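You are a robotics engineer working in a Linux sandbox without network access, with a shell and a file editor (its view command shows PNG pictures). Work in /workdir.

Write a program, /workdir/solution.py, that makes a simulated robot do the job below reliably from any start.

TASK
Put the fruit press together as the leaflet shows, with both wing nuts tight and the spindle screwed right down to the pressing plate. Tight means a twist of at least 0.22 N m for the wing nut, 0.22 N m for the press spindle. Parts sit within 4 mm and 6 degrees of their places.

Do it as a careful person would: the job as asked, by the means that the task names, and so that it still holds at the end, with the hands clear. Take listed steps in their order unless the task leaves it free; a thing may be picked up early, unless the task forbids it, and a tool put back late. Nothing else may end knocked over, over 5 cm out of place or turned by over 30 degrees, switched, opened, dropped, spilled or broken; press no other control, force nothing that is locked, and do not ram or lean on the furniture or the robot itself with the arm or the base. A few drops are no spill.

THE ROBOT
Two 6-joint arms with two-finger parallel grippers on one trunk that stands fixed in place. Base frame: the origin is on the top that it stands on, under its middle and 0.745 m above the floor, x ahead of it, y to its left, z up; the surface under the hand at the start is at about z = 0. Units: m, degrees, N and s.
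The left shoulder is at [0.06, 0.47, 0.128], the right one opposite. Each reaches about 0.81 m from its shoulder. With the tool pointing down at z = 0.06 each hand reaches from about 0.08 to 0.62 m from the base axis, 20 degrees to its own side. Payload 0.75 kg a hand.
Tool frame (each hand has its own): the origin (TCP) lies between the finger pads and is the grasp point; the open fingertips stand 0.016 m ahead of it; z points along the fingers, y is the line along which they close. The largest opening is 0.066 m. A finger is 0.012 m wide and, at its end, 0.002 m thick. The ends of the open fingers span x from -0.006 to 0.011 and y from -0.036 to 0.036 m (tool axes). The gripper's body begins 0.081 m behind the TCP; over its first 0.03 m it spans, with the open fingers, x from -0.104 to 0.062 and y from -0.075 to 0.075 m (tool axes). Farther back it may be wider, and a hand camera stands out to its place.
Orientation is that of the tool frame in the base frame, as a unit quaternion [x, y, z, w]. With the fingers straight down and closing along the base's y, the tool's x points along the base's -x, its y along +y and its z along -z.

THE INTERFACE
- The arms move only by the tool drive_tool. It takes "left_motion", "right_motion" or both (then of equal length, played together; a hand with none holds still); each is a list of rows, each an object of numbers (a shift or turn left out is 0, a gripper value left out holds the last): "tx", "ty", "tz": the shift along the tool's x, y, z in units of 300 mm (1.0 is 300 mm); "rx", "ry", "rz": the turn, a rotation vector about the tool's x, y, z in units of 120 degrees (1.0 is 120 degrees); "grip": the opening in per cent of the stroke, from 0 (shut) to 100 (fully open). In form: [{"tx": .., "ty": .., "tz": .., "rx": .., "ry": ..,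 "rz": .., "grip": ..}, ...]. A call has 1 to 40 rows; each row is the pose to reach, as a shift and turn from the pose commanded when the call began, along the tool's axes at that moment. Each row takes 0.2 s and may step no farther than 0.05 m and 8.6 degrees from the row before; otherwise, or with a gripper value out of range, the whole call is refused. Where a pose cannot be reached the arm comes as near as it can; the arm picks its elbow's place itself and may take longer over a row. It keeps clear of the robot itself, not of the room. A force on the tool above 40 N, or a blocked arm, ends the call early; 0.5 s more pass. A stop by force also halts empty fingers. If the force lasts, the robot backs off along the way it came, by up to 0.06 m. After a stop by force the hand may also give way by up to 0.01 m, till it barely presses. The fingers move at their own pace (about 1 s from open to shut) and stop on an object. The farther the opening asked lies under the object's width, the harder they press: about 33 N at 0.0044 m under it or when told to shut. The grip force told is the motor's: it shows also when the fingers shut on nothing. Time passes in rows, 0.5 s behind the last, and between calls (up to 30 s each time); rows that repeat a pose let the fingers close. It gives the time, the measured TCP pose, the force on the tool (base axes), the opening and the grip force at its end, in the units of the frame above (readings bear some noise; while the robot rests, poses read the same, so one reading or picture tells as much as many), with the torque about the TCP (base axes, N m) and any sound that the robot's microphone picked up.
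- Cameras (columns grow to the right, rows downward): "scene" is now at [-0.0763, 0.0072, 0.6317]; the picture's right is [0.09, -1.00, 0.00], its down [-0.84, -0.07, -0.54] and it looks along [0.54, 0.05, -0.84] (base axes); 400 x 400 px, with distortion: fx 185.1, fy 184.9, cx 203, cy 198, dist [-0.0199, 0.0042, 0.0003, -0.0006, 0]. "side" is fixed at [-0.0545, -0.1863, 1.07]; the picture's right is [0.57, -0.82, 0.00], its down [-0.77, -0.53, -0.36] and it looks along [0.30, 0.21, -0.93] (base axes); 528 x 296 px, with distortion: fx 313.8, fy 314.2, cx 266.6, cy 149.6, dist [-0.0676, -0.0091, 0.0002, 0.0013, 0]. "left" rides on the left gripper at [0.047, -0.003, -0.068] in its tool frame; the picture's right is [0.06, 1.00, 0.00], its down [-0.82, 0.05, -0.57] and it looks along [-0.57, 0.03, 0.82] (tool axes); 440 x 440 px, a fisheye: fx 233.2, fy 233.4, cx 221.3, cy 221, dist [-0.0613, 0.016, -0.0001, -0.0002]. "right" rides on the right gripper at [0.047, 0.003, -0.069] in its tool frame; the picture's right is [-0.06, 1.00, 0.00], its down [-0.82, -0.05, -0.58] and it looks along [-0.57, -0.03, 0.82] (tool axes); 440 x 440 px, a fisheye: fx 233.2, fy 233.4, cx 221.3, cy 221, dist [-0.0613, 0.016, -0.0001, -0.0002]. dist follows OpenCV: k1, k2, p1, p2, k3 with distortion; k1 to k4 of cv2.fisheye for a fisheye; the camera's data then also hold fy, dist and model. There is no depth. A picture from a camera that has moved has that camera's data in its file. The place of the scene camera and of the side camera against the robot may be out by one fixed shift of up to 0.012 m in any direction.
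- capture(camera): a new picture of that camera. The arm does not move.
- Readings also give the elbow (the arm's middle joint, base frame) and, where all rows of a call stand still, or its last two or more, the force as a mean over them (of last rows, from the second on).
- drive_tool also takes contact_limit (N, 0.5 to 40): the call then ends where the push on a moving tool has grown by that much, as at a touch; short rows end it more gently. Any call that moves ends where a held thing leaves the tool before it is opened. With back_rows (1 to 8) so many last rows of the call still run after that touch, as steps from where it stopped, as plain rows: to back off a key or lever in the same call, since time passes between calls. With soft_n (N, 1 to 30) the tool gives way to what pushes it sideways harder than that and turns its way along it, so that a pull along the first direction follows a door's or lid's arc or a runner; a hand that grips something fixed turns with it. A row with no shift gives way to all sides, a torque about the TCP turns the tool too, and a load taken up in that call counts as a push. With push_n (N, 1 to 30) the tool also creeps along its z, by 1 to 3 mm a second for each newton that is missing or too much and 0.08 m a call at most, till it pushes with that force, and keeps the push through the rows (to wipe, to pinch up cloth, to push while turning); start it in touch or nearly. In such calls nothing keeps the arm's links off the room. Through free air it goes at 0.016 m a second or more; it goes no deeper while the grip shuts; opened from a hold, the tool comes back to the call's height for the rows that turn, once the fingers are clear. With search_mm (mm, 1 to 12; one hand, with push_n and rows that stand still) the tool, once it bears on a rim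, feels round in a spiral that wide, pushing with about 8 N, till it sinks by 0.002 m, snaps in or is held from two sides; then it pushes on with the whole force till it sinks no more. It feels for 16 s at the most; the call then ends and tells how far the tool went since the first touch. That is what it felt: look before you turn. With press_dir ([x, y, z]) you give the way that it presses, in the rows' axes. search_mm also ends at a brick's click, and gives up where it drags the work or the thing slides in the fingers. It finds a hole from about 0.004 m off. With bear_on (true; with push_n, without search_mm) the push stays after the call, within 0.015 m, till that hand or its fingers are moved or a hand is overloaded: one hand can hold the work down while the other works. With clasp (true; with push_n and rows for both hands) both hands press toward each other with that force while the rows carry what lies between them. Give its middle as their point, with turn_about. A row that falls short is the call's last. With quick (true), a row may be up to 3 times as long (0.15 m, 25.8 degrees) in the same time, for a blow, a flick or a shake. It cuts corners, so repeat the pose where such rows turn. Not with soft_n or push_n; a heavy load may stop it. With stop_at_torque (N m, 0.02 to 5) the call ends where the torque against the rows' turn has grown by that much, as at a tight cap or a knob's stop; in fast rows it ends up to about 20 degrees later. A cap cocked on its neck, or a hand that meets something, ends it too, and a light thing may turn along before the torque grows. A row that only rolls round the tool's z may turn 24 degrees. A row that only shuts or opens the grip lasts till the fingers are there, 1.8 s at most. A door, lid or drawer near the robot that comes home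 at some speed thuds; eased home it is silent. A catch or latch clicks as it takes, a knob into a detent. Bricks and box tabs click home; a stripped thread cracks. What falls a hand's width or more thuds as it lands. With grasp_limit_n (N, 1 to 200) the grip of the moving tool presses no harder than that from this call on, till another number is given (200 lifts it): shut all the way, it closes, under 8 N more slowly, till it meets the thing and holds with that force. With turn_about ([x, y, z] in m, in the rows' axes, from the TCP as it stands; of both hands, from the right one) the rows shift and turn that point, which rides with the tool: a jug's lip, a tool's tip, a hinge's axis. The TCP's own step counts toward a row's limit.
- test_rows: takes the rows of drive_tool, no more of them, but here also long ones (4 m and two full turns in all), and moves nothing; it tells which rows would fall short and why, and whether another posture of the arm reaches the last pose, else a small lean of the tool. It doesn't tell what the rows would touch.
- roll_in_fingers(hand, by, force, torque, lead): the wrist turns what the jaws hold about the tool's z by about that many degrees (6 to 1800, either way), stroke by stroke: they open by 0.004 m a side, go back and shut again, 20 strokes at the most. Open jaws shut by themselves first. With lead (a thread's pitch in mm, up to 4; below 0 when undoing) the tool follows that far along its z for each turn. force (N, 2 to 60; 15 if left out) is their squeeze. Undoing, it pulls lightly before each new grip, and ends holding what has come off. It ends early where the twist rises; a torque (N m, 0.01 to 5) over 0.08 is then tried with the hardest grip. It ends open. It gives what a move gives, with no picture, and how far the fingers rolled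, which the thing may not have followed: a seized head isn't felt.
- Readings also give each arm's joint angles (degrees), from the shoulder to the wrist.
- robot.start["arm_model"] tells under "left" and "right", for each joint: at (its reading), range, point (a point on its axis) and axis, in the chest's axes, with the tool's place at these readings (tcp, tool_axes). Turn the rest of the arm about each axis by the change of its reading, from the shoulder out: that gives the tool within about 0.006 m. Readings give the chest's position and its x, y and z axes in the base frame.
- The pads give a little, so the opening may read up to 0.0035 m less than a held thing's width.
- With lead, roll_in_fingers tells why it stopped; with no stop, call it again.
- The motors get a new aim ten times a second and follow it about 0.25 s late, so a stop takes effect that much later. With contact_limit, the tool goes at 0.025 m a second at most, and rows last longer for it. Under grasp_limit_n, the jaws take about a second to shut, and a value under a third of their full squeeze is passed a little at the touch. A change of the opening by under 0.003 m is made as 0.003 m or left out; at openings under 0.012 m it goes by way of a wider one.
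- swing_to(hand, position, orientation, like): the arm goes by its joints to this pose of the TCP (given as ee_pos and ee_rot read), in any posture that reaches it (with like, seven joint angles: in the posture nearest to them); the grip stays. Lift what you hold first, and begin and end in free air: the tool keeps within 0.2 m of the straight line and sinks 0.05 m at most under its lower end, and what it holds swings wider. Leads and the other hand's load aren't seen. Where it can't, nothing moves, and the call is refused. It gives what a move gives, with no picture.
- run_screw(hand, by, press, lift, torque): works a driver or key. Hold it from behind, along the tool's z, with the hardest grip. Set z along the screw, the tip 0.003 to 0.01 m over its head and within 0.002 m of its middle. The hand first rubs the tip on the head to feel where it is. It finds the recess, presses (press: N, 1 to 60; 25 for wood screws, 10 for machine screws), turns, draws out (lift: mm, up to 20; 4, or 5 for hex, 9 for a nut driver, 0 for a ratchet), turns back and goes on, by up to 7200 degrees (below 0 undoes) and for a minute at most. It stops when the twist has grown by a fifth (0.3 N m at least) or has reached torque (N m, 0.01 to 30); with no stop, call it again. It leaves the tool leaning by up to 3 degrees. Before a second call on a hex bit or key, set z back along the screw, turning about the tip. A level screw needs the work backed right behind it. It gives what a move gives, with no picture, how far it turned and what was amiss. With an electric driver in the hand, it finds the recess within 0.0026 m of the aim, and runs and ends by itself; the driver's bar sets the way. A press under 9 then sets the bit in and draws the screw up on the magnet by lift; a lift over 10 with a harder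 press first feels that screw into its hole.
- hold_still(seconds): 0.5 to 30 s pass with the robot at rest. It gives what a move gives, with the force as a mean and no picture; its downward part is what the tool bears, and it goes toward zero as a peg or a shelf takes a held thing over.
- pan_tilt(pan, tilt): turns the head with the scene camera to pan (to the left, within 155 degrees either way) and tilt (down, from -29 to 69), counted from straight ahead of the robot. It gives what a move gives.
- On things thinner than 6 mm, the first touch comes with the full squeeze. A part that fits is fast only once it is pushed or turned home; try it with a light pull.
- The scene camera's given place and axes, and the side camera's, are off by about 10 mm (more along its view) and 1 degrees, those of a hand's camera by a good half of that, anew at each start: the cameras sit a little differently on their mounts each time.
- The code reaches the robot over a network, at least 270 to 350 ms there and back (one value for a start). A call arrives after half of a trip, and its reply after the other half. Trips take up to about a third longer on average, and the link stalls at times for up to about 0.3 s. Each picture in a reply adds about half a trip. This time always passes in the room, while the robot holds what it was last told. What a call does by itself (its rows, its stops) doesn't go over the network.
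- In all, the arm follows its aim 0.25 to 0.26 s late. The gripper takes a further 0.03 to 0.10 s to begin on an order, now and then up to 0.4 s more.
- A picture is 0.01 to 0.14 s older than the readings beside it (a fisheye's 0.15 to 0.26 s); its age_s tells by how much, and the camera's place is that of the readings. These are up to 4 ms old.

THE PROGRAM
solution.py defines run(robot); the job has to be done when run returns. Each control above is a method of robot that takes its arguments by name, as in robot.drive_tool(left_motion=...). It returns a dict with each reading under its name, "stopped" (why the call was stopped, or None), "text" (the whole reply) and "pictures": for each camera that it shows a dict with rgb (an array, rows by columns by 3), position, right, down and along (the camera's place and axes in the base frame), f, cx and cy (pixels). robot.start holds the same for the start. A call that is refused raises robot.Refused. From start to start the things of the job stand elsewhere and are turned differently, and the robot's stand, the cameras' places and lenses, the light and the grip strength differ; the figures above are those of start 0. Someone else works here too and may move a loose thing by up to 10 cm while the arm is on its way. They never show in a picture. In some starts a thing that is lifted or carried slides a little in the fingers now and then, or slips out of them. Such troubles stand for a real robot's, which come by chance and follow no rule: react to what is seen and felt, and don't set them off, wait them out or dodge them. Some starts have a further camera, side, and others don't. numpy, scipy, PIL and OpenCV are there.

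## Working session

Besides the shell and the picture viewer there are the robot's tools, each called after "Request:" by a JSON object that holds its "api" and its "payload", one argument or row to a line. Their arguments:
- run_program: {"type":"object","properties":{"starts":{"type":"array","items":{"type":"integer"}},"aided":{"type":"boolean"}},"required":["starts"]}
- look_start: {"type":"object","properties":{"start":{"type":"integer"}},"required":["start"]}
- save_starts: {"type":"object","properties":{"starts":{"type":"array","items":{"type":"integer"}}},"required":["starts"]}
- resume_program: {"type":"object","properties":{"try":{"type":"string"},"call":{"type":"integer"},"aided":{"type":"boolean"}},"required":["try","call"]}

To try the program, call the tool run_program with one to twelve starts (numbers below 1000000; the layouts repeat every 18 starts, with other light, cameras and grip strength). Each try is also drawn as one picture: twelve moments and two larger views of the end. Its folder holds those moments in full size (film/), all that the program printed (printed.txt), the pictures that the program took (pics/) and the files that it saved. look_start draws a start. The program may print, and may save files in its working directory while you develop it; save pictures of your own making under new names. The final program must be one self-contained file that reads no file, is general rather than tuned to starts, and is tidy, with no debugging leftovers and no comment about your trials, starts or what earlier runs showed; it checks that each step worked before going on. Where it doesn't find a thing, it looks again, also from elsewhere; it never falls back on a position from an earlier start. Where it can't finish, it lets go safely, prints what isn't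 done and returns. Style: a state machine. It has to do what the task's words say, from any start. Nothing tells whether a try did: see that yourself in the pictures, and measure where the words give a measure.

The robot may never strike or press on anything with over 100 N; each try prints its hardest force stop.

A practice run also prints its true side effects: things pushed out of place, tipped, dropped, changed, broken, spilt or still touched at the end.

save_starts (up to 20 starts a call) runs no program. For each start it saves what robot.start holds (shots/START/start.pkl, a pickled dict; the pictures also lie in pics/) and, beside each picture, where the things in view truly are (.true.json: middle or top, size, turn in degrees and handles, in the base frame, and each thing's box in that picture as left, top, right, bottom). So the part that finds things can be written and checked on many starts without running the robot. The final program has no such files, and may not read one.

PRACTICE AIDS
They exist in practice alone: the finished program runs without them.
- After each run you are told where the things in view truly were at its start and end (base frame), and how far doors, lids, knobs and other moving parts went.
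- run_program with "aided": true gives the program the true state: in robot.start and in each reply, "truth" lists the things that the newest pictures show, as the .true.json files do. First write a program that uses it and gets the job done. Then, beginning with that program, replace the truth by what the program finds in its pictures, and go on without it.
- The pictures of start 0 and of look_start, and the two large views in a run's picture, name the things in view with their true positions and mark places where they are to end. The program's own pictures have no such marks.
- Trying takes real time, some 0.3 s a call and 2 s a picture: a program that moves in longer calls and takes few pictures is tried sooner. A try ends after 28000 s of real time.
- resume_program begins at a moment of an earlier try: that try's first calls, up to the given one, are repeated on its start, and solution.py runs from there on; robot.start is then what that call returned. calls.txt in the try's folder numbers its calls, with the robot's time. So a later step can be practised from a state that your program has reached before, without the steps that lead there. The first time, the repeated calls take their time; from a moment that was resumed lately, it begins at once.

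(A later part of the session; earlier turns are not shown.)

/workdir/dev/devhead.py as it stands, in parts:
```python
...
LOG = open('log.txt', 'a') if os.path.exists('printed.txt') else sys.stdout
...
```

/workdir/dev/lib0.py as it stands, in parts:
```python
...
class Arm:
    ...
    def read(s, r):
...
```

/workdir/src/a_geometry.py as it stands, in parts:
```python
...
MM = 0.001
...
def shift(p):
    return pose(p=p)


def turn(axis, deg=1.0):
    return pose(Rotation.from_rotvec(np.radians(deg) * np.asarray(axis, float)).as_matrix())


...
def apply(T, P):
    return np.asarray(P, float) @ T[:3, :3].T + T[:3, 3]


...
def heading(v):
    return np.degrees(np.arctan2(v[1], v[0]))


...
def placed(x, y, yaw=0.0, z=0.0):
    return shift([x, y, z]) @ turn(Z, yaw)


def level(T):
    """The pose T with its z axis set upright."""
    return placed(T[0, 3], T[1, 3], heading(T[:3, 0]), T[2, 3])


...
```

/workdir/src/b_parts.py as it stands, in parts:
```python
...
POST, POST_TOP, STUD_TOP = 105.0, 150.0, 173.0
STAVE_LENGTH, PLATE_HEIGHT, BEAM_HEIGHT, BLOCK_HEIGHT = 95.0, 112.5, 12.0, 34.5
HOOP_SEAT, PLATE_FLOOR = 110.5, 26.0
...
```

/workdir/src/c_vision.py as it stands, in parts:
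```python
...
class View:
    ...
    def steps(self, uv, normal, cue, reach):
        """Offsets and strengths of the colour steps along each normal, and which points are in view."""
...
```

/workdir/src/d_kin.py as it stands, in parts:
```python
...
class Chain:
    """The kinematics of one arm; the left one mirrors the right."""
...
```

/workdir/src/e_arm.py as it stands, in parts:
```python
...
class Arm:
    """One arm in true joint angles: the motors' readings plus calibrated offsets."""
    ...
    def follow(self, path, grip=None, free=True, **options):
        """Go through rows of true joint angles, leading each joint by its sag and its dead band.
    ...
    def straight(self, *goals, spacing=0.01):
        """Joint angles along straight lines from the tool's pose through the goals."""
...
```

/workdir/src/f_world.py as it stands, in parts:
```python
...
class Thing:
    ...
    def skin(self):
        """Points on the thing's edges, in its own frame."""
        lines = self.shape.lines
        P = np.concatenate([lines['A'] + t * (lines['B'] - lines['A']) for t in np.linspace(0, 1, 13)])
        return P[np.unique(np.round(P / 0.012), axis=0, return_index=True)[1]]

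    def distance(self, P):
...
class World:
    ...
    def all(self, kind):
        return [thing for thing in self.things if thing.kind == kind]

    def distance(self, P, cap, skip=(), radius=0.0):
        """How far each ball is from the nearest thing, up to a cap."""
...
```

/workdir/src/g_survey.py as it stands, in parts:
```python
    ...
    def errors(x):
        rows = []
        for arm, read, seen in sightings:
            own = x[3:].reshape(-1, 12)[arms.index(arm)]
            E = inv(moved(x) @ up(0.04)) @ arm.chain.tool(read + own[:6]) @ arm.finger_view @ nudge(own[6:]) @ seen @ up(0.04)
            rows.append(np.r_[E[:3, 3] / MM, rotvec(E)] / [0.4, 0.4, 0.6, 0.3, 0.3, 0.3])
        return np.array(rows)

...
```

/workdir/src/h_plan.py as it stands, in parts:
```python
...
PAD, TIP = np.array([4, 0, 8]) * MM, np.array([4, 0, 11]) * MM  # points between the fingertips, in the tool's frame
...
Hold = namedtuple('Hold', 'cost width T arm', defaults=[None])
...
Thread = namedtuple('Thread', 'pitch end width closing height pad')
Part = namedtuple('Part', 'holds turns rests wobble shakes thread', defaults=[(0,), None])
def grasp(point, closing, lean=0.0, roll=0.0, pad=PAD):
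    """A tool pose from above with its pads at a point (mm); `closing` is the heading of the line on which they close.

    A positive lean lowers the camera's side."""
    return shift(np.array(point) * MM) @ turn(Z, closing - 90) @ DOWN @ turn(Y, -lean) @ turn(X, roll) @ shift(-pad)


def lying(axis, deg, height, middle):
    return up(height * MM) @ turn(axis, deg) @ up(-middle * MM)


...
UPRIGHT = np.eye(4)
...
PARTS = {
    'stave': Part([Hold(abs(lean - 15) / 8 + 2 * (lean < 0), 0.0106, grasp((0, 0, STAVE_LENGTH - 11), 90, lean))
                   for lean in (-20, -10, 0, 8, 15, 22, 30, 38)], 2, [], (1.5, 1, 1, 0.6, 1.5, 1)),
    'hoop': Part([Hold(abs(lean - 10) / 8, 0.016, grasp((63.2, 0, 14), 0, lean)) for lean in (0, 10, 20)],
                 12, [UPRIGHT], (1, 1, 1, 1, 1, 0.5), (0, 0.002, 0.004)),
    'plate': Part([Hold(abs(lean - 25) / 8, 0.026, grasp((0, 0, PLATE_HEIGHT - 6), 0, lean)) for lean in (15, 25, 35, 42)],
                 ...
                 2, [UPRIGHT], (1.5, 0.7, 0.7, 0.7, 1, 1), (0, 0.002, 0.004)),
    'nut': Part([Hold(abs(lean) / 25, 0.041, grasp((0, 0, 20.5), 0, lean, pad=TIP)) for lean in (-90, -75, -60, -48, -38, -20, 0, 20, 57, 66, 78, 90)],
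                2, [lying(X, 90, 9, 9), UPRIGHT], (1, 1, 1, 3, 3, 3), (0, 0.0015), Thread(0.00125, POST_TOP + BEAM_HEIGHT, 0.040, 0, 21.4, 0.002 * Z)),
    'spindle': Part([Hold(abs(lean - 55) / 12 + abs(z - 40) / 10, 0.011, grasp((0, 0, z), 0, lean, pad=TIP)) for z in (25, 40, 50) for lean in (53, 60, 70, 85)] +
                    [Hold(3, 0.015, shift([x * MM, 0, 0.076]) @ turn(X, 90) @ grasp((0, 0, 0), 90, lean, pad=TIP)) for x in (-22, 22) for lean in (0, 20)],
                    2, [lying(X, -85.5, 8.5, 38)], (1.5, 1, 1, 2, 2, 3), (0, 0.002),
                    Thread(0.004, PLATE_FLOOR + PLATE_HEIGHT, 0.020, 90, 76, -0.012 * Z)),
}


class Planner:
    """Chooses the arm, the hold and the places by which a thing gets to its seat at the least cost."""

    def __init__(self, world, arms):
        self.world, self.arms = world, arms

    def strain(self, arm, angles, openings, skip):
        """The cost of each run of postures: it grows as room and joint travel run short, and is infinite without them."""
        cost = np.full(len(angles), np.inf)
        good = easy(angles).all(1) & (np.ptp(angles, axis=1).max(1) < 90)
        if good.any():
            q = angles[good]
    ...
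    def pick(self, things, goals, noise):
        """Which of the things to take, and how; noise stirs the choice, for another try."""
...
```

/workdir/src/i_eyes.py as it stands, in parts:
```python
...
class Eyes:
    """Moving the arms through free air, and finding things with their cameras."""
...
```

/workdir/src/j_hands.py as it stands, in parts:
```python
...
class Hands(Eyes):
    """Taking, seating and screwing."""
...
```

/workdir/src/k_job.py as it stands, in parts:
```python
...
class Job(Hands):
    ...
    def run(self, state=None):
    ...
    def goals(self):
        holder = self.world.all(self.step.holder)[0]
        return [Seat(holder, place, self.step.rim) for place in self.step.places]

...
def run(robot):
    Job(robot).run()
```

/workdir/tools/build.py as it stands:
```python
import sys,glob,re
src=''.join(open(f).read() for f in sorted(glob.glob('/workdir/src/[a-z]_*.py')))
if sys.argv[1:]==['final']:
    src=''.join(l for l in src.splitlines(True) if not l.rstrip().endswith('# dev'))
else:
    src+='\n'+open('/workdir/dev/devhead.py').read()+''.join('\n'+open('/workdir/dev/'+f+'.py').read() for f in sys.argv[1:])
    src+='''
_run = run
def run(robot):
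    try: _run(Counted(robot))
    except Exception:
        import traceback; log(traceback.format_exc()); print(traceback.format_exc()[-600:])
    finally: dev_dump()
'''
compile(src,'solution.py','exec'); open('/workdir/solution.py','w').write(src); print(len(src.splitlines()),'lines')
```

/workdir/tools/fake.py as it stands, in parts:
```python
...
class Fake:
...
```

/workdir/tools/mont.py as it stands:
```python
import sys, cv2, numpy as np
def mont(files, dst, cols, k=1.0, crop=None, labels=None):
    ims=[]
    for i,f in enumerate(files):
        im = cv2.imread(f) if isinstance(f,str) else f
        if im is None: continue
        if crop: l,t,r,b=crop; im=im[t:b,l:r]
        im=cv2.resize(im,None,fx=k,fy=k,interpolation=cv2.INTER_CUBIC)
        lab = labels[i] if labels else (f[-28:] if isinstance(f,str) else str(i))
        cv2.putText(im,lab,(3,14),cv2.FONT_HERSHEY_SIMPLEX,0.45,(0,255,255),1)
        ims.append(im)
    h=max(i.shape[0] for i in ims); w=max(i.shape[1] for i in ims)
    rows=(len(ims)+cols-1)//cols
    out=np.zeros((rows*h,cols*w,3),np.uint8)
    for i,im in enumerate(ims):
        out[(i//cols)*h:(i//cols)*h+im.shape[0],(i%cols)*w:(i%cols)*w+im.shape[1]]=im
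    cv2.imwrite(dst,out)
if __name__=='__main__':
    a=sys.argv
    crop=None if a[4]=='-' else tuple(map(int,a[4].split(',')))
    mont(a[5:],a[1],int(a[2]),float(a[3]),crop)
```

```bash
cd /workdir; cat > tools/dry.py <<'EOF'
"""dry.py starts... : whole job against an ideal robot with perfect sight; shows plans and coding errors."""
exec(open('/workdir/tools/fake.py').read())
import io,json
def calibrate(s,b): return level(b),1
def fit(v,sh,T,*a,**k): return T,.7,100
def fit_mount(p,m,o): return m,1
_s=search
def search(v,kind,c,span,step,yaws=(0,),*a,**k): return _s(v,kind,c,span,step,yaws,*a,**k) if not v.fisheye else [(.9,placed(*c,yaws[len(yaws)//2]))]
Chain.slack=lambda s,q:(np.zeros(6),np.zeros(6))
class V:
    fisheye=True; dev=0
    def __init__(s,T): s.T=T
Arm.look=lambda s:V(s.T@s.mount)
def keep_fit(*a,**k): pass
def detect(s,view,thing,centre,span):
    if thing.kind in('nut','spindle') and not getattr(thing,'put',0):
        thing.put=1
        for _ in range(999):
            xy=rng.uniform([.4,-.35],[.55,.03]) if thing.kind=='nut' else s.world.all('block')[0].T[:2,3]+rng.uniform(-.11,.11,2) if s.world.all('block') else rng.uniform([.4,-.4],[.55,-.3])
            T=placed(*xy,rng.uniform(0,360))@PARTS[thing.kind].rests[0]
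            if s.world.distance(apply(T,thing.skin()),.1,[thing]).min()>(.03 if thing.kind=='nut' else .001) and xy[0]<.57: break
        thing.T=T
    return True
Eyes.detect=detect
_take,_screw,_grip,_swivel,_tighten=Hands.take,Hands.screw,Arm.grip,Arm.swivel,Hands.tighten
G={}
def take(s,t,h): G['w']=h.width-.001; _take(s,t,h)
def screw(s,t): G['w']=PARTS[t.kind].thread.width; G['t']=t; _screw(s,t)
def grip(s,o): _grip(s,o or G['w'])
def swivel(s,*a,**k): _swivel(s,*a,**k); t=G['t']; return t.T[2,3]-PARTS[t.kind].thread.end*MM<.001
def press(s,T,shake=0): s.follow(s.straight(T),free=False)
Hands.take,Hands.screw,Arm.grip,Arm.swivel,Hands.tighten=take,screw,grip,swivel,lambda *a:True
def checkpoint(*a): pass
def verify(s,arm,t): return t.T
Hands.verify=verify
for st in sys.argv[1:]:
    rng=np.random.default_rng(int(st)); LOG=open(f'/workdir/v/dry{st}.txt','w')
    r=Fake(int(st)); t=time.time(); run(r); print(st,'calls',r.n,'clock %.0f'%r.r['clock'],'cpu %.0f'%(time.time()-t),flush=True)
EOF
sed -i "s/s.r\[h+'_opening'\]=max(r\[\"grip\"\]\*.00066,.*$/s.r[h+'_opening']=r['grip']*.00066/" tools/fake.py; tail -3 tools/fake.py; python tools/dry.py 0; grep -E "^(PICK|PUT|SETBACK|FINISH|STROKE|LOCATED|SURVEY|   route)" v/dry0.txt | cut -c1-170 | awk '!/STROKE/ || ++n%6==1'
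```

```text
                T=T0@shift([.3*r[a] for a in('tx','ty','tz')])@turn([120*r[a] for a in('rx','ry','rz')]); d,a=gap(s.T[h],T); assert d<.05 and a<8.6,(d,a); s.T[h]=T; s.r['clock']+=.2
                if 'grip' in r: s.r[h+'_opening']=r['grip']*.00066
        return s.out()
0 calls 487 clock 825 cpu 11
SURVEY base [324.  64.] 0.0
SURVEY rack [ 236. -252.] 93.0
SURVEY rack [228. 360.] 63.0
SURVEY hoop [464. 272.] 0.0
SURVEY beam [ 360. -196.] 84.0
SURVEY plate [412. 428.] 0.0
SURVEY pot [ 476. -464.] 0.0
SURVEY pot [ 704. -420.] 0.0
SURVEY pot [500. 600.] 0.0
SURVEY pot [716. 552.] 0.0
SURVEY leaflet [604. -24.] -3.0
SURVEY block [ 444. -304.] 80.0
SURVEY nut [ 460. -152.] 0.0
SURVEY nut [ 468. -140.] 0.0
LOCATED beam [ 360. -196.    6.] yaw 84 moved 0.0
LOCATED rack [ 236. -252.   14.] yaw 93 moved 0.0
LOCATED block [ 444. -304.   17.] yaw 80 moved 0.0
LOCATED hoop [464. 272.   7.] yaw 0 moved 0.0
LOCATED plate [412. 428.  56.] yaw 0 moved 0.0
LOCATED rack [228. 360.  14.] yaw 63 moved 0.0
LOCATED spindle [ 539.63 -229.53    8.89] yaw 1 moved 365.8
LOCATED nut [ 526.13 -336.92    9.  ] yaw -97 moved 196.4
LOCATED nut [ 445.4  -191.84    9.  ] yaw 10 moved 56.6
PICK stave [273.4 449.1  59.5] cost 0.0 detours False left hold 0.0 lean 15 [ 18.91 -24.38 139.68 -16.63  63.53  89.21]
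PUT stave cost 0.0 goal [384.5  64.   26.5] [ 47.66  26.54  74.53  10.83  68.08 -45.44]
PICK stave [255.24 413.46  59.5 ] cost 2.025 detours False left hold 0.0 lean 15 [ 30.34 -24.74 139.95 -16.36  66.57 100.11]
PUT stave cost 2.025 goal [376.39  94.25  26.5 ] [ 48.77  18.83  86.75   3.35  59.74 -12.55]
PICK stave [237.08 377.82  59.5 ] cost 2.025 detours False left hold 0.0 lean 15 [ 41.5  -23.4  138.94 -15.57  69.03 110.68]
PUT stave cost 2.025 goal [354.25 116.39  26.5 ] [52.63 13.61 94.53 -6.73 58.14 25.49]
   route 3 short 1.1
PICK stave [218.92 342.18  59.5 ] cost 4.816 detours False left hold 1.9 lean 30 [  10.63  -20.77  141.16   30.38   71.55 -119.25]
PUT stave cost 2.941 goal [324.  124.5  26.5] [ 64.66   9.47 104.48 -32.67  56.83  80.66]
PICK stave [200.76 306.54  59.5 ] cost 2.025 detours False left hold 0.0 lean 15 [ 60.4  -16.65 133.36 -13.12  72.13 128.41]
PUT stave cost 2.025 goal [293.75 116.39  26.5 ] [ 63.28  15.45  91.83 -15.58  74.17  97.75]
PICK stave [182.6 270.9  59.5] cost 2.025 detours False left hold 0.0 lean 15 [ 67.69 -11.99 128.98 -11.83  73.25 135.12]
PUT stave cost 2.025 goal [271.61  94.25  26.5 ] [ 65.99  21.95  81.91 -12.13  85.2  127.97]
PICK stave [ 241.23 -351.86   59.5 ] cost 2.025 detours False right hold 0.0 lean 15 [ 20.38 -25.58 140.56  16.33  61.45 -80.01]
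PUT stave cost 2.025 goal [263.5  64.   26.5] [ 67.2   36.39  57.82   6.05  72.01 -23.97]
PICK stave [ 239.14 -311.92   59.5 ] cost 2.025 detours False right hold 0.0 lean 15 [ 30.78 -22.27 138.06  15.65  58.06 -69.82]
PUT stave cost 2.025 goal [271.61  33.75  26.5 ] [ 62.81  34.54  61.05  12.93  76.49 -59.35]
PICK stave [ 237.05 -271.97   59.5 ] cost 2.025 detours False right hold 0.0 lean 15 [ 39.52 -17.88 134.45  14.66  55.27 -61.  ]
PUT stave cost 2.025 goal [293.75  11.61  26.5 ] [ 58.76  38.78  53.59  15.01  88.03 -91.81]
   route 3 short 2.0
PICK stave [ 234.95 -232.03   59.5 ] cost 9.463 detours False right hold 0.9 lean 22 [ 42.52 -15.18 133.66  22.4   49.33 -63.37]
PUT stave cost 8.588 goal [324.    3.5  26.5] [ 68.15  32.96  65.22 -21.17  74.33  72.58]
PICK stave [ 232.86 -192.08   59.5 ] cost 5.568 detours False right hold 0.9 lean 8 [ 60.47   2.81 111.29  -4.5   72.71 149.06]
PUT stave cost 4.693 goal [354.25  11.61  26.5 ] [59.84 41.26 48.27 -4.   83.54 30.05]
PICK stave [ 230.77 -152.14   59.5 ] cost 5.936 detours False right hold 0.0 lean 15 [ 57.1   -1.84 117.97  11.08  52.15 -41.81]
PUT stave cost 5.936 goal [376.39  33.75  26.5 ] [57.67 42.   47.8   0.62 75.22 -2.41]
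   route 3 short 0.5
PICK hoop [464. 272.   7.] cost 11.927 detours False left hold 0.0 lean 10 [ 17.38  29.37  88.66   8.27  54.85 -46.96]
PUT hoop cost 11.927 goal [324.   64.  110.5] [ 48.55  25.22  73.26   4.65  72.59 -27.5 ]
PICK plate [412. 428.  56.] cost 0.0 detours False left hold 0.0 lean 25 [  -6.83    4.38  110.48   26.45   70.4  -107.  ]
PUT plate cost 0.0 goal [324.  64.  26.] [ 50.64  13.52  92.6   18.97  55.55 -47.63]
PICK beam [ 360. -196.    6.] cost 0.0 detours False right hold 0.0 lean 30 [ 31.03  13.09 121.97  45.04  34.34 -88.53]
PUT beam cost 0.0 goal [324.  64. 150.] [ 58.67  31.56  59.99  16.93  63.24 -35.61]
PICK nut [ 445.4  -191.84    9.  ] cost 4.31 detours False right hold 2.6 lean 66 [24.24 27.66 95.99 29.21 53.96 87.11]
PUT nut cost 0.0 goal [324.  169.  169.6] [ 79.71  44.63  49.24 -62.29  51.91  75.22]
STROKE nut left 7.6 sweep 180 cost 0.0 open 40.0 [48.75  8.12 86.45 -0.   85.43 78.75]
STROKE nut left 3.9 sweep 180 cost 0.0 open 40.0 [48.75  8.18 87.09  0.   84.73 78.75]
PICK nut [ 526.13 -336.92    9.  ] cost 11.309 detours False right hold 3.6 lean -90 [16.17 32.15 83.66 -0.   64.19 23.49]
PUT nut cost 1.829 goal [324.  -41.  169.6] [34.14 38.51 79.22 84.9  99.6  61.84]
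STROKE nut left 7.6 sweep 180 cost 0.0 open 40.0 [ 58.39  31.17  51.39  -0.    97.44 -76.61]
STROKE nut left 3.9 sweep 180 cost 0.0 open 40.0 [ 58.39  31.04  52.34  -0.    96.62 -76.61]
PICK spindle [ 539.63 -229.53    8.89] cost 2.675 detours False right hold 2.2 lean 70 [ 32.74  52.21  48.03 -13.14  88.11 -56.85]
PUT spindle cost 0.0 goal [324.  64. 158.] [ 82.81  40.5   55.94 -70.69  81.07  93.65]
STROKE spindle left 19.5 sweep 180 cost 0.0 open 20.0 [ 56.97  26.95  52.83   0.   100.22 146.97]
STROKE spindle left 7.5 sweep 180 cost 0.0 open 20.0 [ 56.97  26.44  55.98   0.    97.58 146.97]
FINISH [] setbacks 0 clock 825.0
```

```bash
cd /workdir; (python tools/dry.py 1 2 3 4 5 6 7 8 9 > v/d1.txt 2>&1 &  python tools/dry.py 10 11 12 13 14 15 16 17 > v/d2.txt 2>&1; wait); cat v/d1.txt v/d2.txt | cut -c1-250; for i in $(seq 1 17); do echo "== $i $(grep SURVEY v/dry$i.txt | awk '{print $2}' | sort | uniq -c | awk '{printf "%s%s ", $2, $1}') $(grep 'SURVEY base' v/dry$i.txt | cut -c12-)"; grep -E "^(PICK|SETBACK|FINISH)" v/dry$i.txt | grep -E "SETBACK|True|cost (1[2-9]|[2-9][0-9])" | cut -c1-150 | head -6; done
```

```text
Stopped: no way to take the nut. Not done: second wing nut, spindle.
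1 calls 331 clock 488 cpu 13
Stopped: no way to take the nut. Not done: second wing nut, spindle.
2 calls 335 clock 529 cpu 14
Stopped: no way to take the nut. Not done: second wing nut, spindle.
3 calls 331 clock 484 cpu 13
4 calls 486 clock 858 cpu 10
Stopped: no way to take the nut. Not done: first wing nut, second wing nut, spindle.
5 calls 250 clock 298 cpu 13
6 calls 485 clock 815 cpu 10
7 calls 490 clock 873 cpu 11
Stopped: no way to take the nut. Not done: second wing nut, spindle.
8 calls 336 clock 504 cpu 14
9 calls 488 clock 841 cpu 10
10 calls 486 clock 830 cpu 12
11 calls 489 clock 843 cpu 11
12 calls 488 clock 850 cpu 11
Stopped: no way to take the nut. Not done: second wing nut, spindle.
13 calls 331 clock 482 cpu 13
14 calls 488 clock 837 cpu 11
15 calls 490 clock 824 cpu 10
16 calls 487 clock 842 cpu 13
17 calls 489 clock 852 cpu 11
== 1 base1 beam1 block1 hoop1 leaflet1 nut2 plate1 pot3 rack2 spindle1   [308.  28.] 3.0
PICK nut [478.74   9.63   9.  ] cost inf detours True left hold 3.6 lean -90 [47.63   nan   nan   nan   nan   nan]
SETBACK second wing nut pick no way to take the nut
PICK nut [478.74   9.63   9.  ] cost inf detours True left hold 3.6 lean -90 [47.63   nan   nan   nan   nan   nan]
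SETBACK second wing nut pick no way to take the nut
PICK nut [478.74   9.63   9.  ] cost inf detours True left hold 3.6 lean -90 [47.63   nan   nan   nan   nan   nan]
SETBACK second wing nut pick no way to take the nut
== 2 base1 beam1 block1 hoop1 leaflet1 nut2 plate1 pot4 rack2 spindle1   [280. -92.] 0.0
PICK hoop [308. 116.   7.] cost 12.746 detours False left hold 0.0 lean 10 [ 63.16  17.99 107.86  -9.66  60.02 128.43]
PICK nut [ 411.31 -121.63    9.  ] cost inf detours True left hold 3.6 lean -90 [59.63   nan   nan   nan   nan   nan]
SETBACK second wing nut pick no way to take the nut
PICK nut [ 411.31 -121.63    9.  ] cost inf detours True left hold 3.6 lean -90 [59.63   nan   nan   nan   nan   nan]
SETBACK second wing nut pick no way to take the nut
PICK nut [ 411.31 -121.63    9.  ] cost inf detours True left hold 3.6 lean -90 [59.63   nan   nan   nan   nan   nan]
== 3 base1 beam1 block1 hoop1 leaflet1 nut2 plate1 pot2 rack2 spindle1   [328.  52.] 0.0
PICK nut [430.72 -33.27   9.  ] cost inf detours True left hold 3.6 lean -90 [53.78   nan   nan   nan   nan   nan]
SETBACK second wing nut pick no way to take the nut
PICK nut [430.72 -33.27   9.  ] cost inf detours True left hold 3.6 lean -90 [53.78   nan   nan   nan   nan   nan]
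SETBACK second wing nut pick no way to take the nut
PICK nut [430.72 -33.27   9.  ] cost inf detours True left hold 3.6 lean -90 [53.78   nan   nan   nan   nan   nan]
SETBACK second wing nut pick no way to take the nut
== 4 base1 beam1 block1 hoop1 leaflet1 nut2 plate1 pot2 rack2   [328. -44.] -3.0
== 5 base1 beam1 block1 hoop1 leaflet1 nut2 plate1 pot2 rack2   [328. -40.] -3.0
PICK nut [463.74  18.19   9.  ] cost inf detours True left hold 3.6 lean -90 [48.68   nan   nan   nan   nan   nan]
SETBACK first wing nut pick no way to take the nut
PICK nut [463.74  18.19   9.  ] cost inf detours True left hold 3.6 lean -90 [48.68   nan   nan   nan   nan   nan]
SETBACK first wing nut pick no way to take the nut
PICK nut [463.74  18.19   9.  ] cost inf detours True left hold 3.6 lean -90 [48.68   nan   nan   nan   nan   nan]
SETBACK first wing nut pick no way to take the nut
== 6 base1 beam1 block1 hoop1 leaflet1 nut1 plate1 pot2 rack2   [340. -48.] 3.0
== 7 base1 beam1 block1 hoop1 leaflet1 nut2 plate1 pot1 rack2   [296.  64.] 3.0
== 8 base1 beam1 block1 hoop1 leaflet1 nut2 pot3 rack2   [320. -52.] 3.0
PICK nut [519.86 -17.5    9.  ] cost inf detours True left hold 3.6 lean -90 [46.25   nan   nan   nan   nan   nan]
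SETBACK second wing nut pick no way to take the nut
PICK nut [519.86 -17.5    9.  ] cost inf detours True left hold 3.6 lean -90 [46.25   nan   nan   nan   nan   nan]
SETBACK second wing nut pick no way to take the nut
PICK nut [519.86 -17.5    9.  ] cost inf detours True left hold 3.6 lean -90 [46.25   nan   nan   nan   nan   nan]
SETBACK second wing nut pick no way to take the nut
== 9 base1 beam1 block1 hoop1 leaflet1 nut1 plate1 pot3 rack2 spindle1   [320. -48.] 3.0
== 10 base1 beam1 block1 hoop1 leaflet1 nut2 plate1 pot4 rack2   [340. -48.] -3.0
== 11 base1 beam1 block1 hoop1 leaflet1 nut2 plate1 pot3 rack2   [316. -44.] -3.0
== 12 base1 beam1 block1 hoop1 leaflet1 nut2 plate1 pot1 rack2   [312. -44.] 0.0
== 13 base1 beam1 block1 hoop1 leaflet1 nut2 plate1 pot3 rack2 spindle1   [304.  56.] 3.0
PICK nut [ 490.73 -351.11    9.  ] cost inf detours True left hold 3.6 lean -90 [62.59   nan   nan   nan   nan   nan]
SETBACK second wing nut pick no way to take the nut
PICK nut [ 490.73 -351.11    9.  ] cost inf detours True left hold 3.6 lean -90 [62.59   nan   nan   nan   nan   nan]
SETBACK second wing nut pick no way to take the nut
PICK nut [ 490.73 -351.11    9.  ] cost inf detours True left hold 3.6 lean -90 [62.59   nan   nan   nan   nan   nan]
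SETBACK second wing nut pick no way to take the nut
== 14 base1 beam1 block1 hoop1 leaflet1 nut1 plate1 pot3 rack2 spindle1   [300.  44.] 3.0
== 15 base1 beam1 block1 hoop1 leaflet1 nut2 plate1 pot2 rack2 spindle1   [300.   0.] 3.0
== 16 base1 beam1 block1 hoop1 leaflet1 nut2 plate1 pot4 rack2 spindle1   [256.  36.] -3.0
== 17 base1 beam1 block1 hoop1 leaflet1 nut2 plate1 pot3 rack2 spindle1   [304. -52.] -3.0
```

```bash
cd /workdir; for d in runs/010_start* runs/009_start*; do echo "$d: $(grep '^pot' $d/log.txt | awk '{$1="";print}' | sed 's/ 0\. *\] 0.0/]/' | tr '\n' ';')"; done; python tools/mont.py v/a.png 4 1.2 0,60,400,300 $(for s in 1 2 3 5 6 8 9 15; do ls runs/010_start$s/pics/*scene.png | tail -1; done)
```

```text
runs/010_start1:  [ 0.69 -0.46] 0.861; [0.72 0.5] 0.838; [ 0.45 -0.51] 0.835; [0.49 0.55] 0.736;
runs/010_start15:  [ 0.44 -0.49] 0.868; [ 0.67 -0.45] 0.849; [0.69 0.44] 0.823; [0.47 0.52] 0.802;
runs/010_start2:  [0.68 0.39] 0.825; [ 0.66 -0.58] 0.769; [ 0.42 -0.6] 0.745; [0.46 0.46] 0.713;
runs/010_start3:  [ 0.48 -0.47] 0.86; [0.73 0.53] 0.815; [ 0.72 -0.43] 0.778; [0.5 0.57] 0.613;
runs/010_start5:  [ 0.48 -0.56] 0.848; [ 0.72 -0.52] 0.82; [0.72 0.43] 0.802; [0.51 0.5] 0.65;
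runs/010_start6:  [ 0.73 -0.55] 0.843; [ 0.47 -0.57] 0.834; [0.54 0.51] 0.819; [0.76 0.41] 0.803;
runs/010_start8:  [0.74 0.42] 0.825; [ 0.48 -0.61] 0.823; [ 0.7 -0.54] 0.812; [0.51 0.47] 0.673;
runs/010_start9:  [ 0.46 -0.58] 0.841; [ 0.69 -0.52] 0.818; [0.74 0.42] 0.783; [0.52 0.48] 0.626;
runs/009_start0:  [0.75 0.52] 0.797; [ 0.48 -0.46] 0.775; [ 0.71 -0.44] 0.756; [0.51 0.61] 0.751;
runs/009_start4:  [ 0.49 -0.58] 0.867; [ 0.73 -0.53] 0.852; [0.76 0.44] 0.808; [0.52 0.52] 0.653;
```

View /workdir/v/a.png

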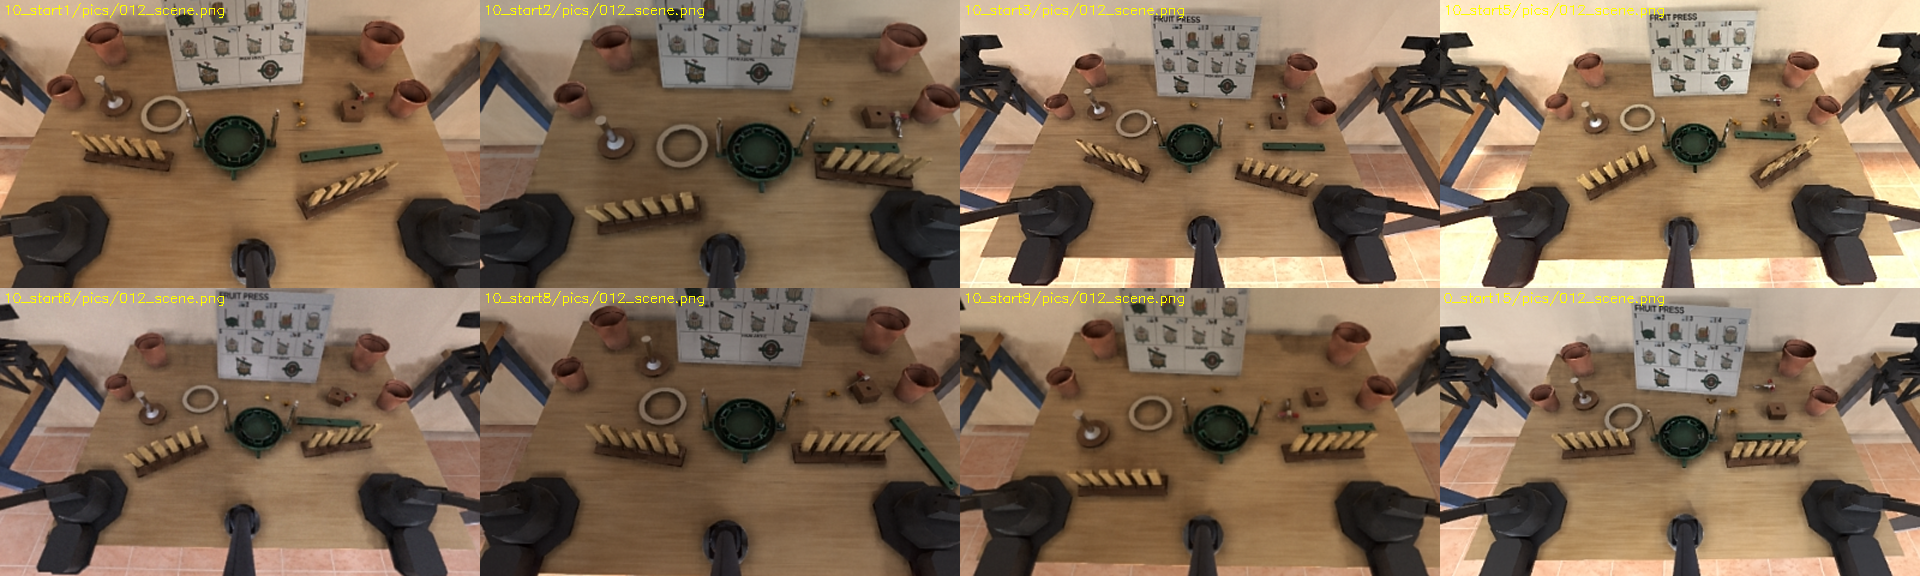

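```bash
cd /workdir; python - <<'EOF'
s=open('src/h_plan.py').read()
a=s.index("    'nut': Part("); b=s.index("}\n\n\nclass Planner")
s=s[:a]+'''    'nut': Part([Hold(abs(lean) / 25, 0.041, grasp((0, 0, 20.5), 0, lean, pad=TIP))
                 for lean in (-140, -125, -108, -90, -75, -60, -48, -38, -20, 0, 20, 35, 57, 66, 78, 90, 108, 124)] +
                [Hold(6, 0.012, sideways((0, 0, 6), lean)) for lean in (-30, -15, 0, 15, 30, 45)],
                2, [lying(X, 90, 9, 9), UPRIGHT], (1, 1, 1, 3, 3, 3), (0, 0.0015), Thread(0.00125, POST_TOP + BEAM_HEIGHT, 0.040, 0, 21.4, 0.002 * Z)),
    'spindle': Part([Hold(abs(abs(lean) - 55) / 14 + abs(z - 40) / 10 + 3 * (lean < 0), 0.011, grasp((0, 0, z), 0, lean, pad=TIP))
                     for z in (22, 38, 50) for lean in (-120, -102, -85, 53, 60, 70, 85, 102, 116)] +
                    [Hold(4, 0.015, sideways((x, 0, 76), lean)) for x in (-22, 22) for lean in (-20, 0, 20, 36)],
                    2, [lying(X, -85.5, 8.5, 38)], (1.5, 1, 1, 2, 2, 3), (0, 0.002),
                    Thread(0.004, PLATE_FLOOR + PLATE_HEIGHT, 0.020, 90, 76, -0.012 * Z)),
'''+s[b:]
s=s.replace('''def lying(''','''def sideways(point, lean):
    """A tool pose for a thing that lies on its side, closing along the thing's axis."""
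    return shift(np.array(point) * MM) @ turn(X, 90) @ grasp((0, 0, 0), 90, lean, pad=TIP)


def lying(''')
open('src/h_plan.py','w').write(s)
EOF
cat > tools/mc.py <<'EOF'
import sys; starts=sys.argv[1:]; sys.argv=sys.argv[:1]
exec(open('/workdir/tools/dry.py').read())
class Stop(Exception): pass
def checkpoint(job,step):
    if step.kind=='nut': G['job']=job; raise Stop
for st in starts:
    rng=np.random.default_rng(int(st)); LOG=open('/dev/null','w')
    try: run(Fake(int(st)))
    except Stop: pass
    job=G['job']; W=job.world; nut=W.all('nut')[0]; W.things.remove(W.all('nut')[1]); sp=W.all('spindle')[0]; keep=sp.T
    for thing,steps in((nut,job.steps[15:17]),(sp,job.steps[17:])):
        out=[]; t=time.time()
        for n in range(14):
            job.step=steps[n%len(steps)]; thing.put=0; job.detect(None,thing,0,0); LOG=io.StringIO()
            try: job.planner.pick([thing],job.goals(),0)
            except Setback: print('   FAIL',thing.kind,thing.middle/MM,heading(thing.T[:3,2]))
            out.append(float(LOG.getvalue().split('cost')[1].split()[0]))
        print(st,thing.kind,np.sort(np.round(out)),'%.0fs'%(time.time()-t),flush=True)
        thing.T=placed(2,2)
EOF
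(python tools/mc.py 0 1 2 3 5 > v/d1.txt 2>&1 &  python tools/mc.py 8 10 13 15 16 > v/d2.txt 2>&1; wait); cat v/d1.txt v/d2.txt | cut -c1-200
```

```text
0 nut [ 3.  3.  4.  4.  4.  4.  5.  5.  5. 13. 13. 22. 27. 30.] 4s
0 spindle [ 1.  1.  1.  1.  1.  1.  1.  2.  2.  3.  4.  4.  7. 19.] 4s
1 nut [ 3.  3.  3.  4.  4.  4.  4.  4.  4.  4.  5.  5.  5. 22.] 4s
1 spindle [ 1.  1.  1.  1.  1.  1.  1.  1.  1.  2.  4.  4.  5. 10.] 4s
2 nut [ 3.  3.  3.  3.  4.  4.  4.  4.  4.  5.  6.  7.  8. 25.] 4s
2 spindle [1. 1. 1. 1. 1. 1. 1. 1. 1. 2. 3. 3. 5. 5.] 4s
3 nut [ 3.  3.  3.  3.  3.  5.  5.  7. 10. 12. 21. 25. 25. 28.] 5s
3 spindle [1. 1. 1. 1. 1. 1. 1. 1. 1. 1. 4. 4. 4. 5.] 3s
5 nut [ 3.  3.  4.  4.  4.  4.  4.  4.  5.  5.  6.  9. 26. 30.] 4s
5 spindle [1. 1. 1. 1. 1. 2. 2. 2. 2. 3. 3. 5. 6. 6.] 3s
8 nut [ 3.  3.  3.  3.  3.  3.  3.  4.  5.  5.  9. 21. 23. 24.] 4s
8 spindle [1. 1. 1. 1. 1. 1. 2. 2. 3. 5. 5. 6. 6. 6.] 3s
10 nut [ 3.  3.  3.  3.  3.  3.  4.  4. 21. 22. 25. 27. 28. 29.] 6s
10 spindle [1. 1. 1. 1. 1. 1. 1. 1. 1. 2. 6. 6. 6. 6.] 4s
13 nut [ 3.  4.  4.  4.  4.  4.  4.  5.  5.  6. 10. 24. 25. 25.] 4s
   FAIL spindle [ 523.3  -380.18    8.89] -40.38501848291841
   FAIL spindle [ 409.76 -322.5     8.89] -51.610587555089374
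13 spindle [ 1.  1.  1.  1.  1.  2.  7.  7.  7. 19. 19. 20. inf inf] 6s
15 nut [ 3.  3.  3.  4.  4.  4.  4.  9. 10. 12. 19. 21. 21. 25.] 5s
15 spindle [1. 1. 1. 1. 1. 1. 2. 2. 3. 4. 4. 4. 6. 6.] 4s
16 nut [ 3.  3.  3.  3.  3.  4.  4.  4.  4.  4. 16. 21. 24. 25.] 5s
16 spindle [ 1.  1.  2.  2.  3.  4.  4.  4.  5.  6.  6.  7. 19. 20.] 4s
```

```bash
cd /workdir; python tools/build.py
```

```text
1671 lines
```

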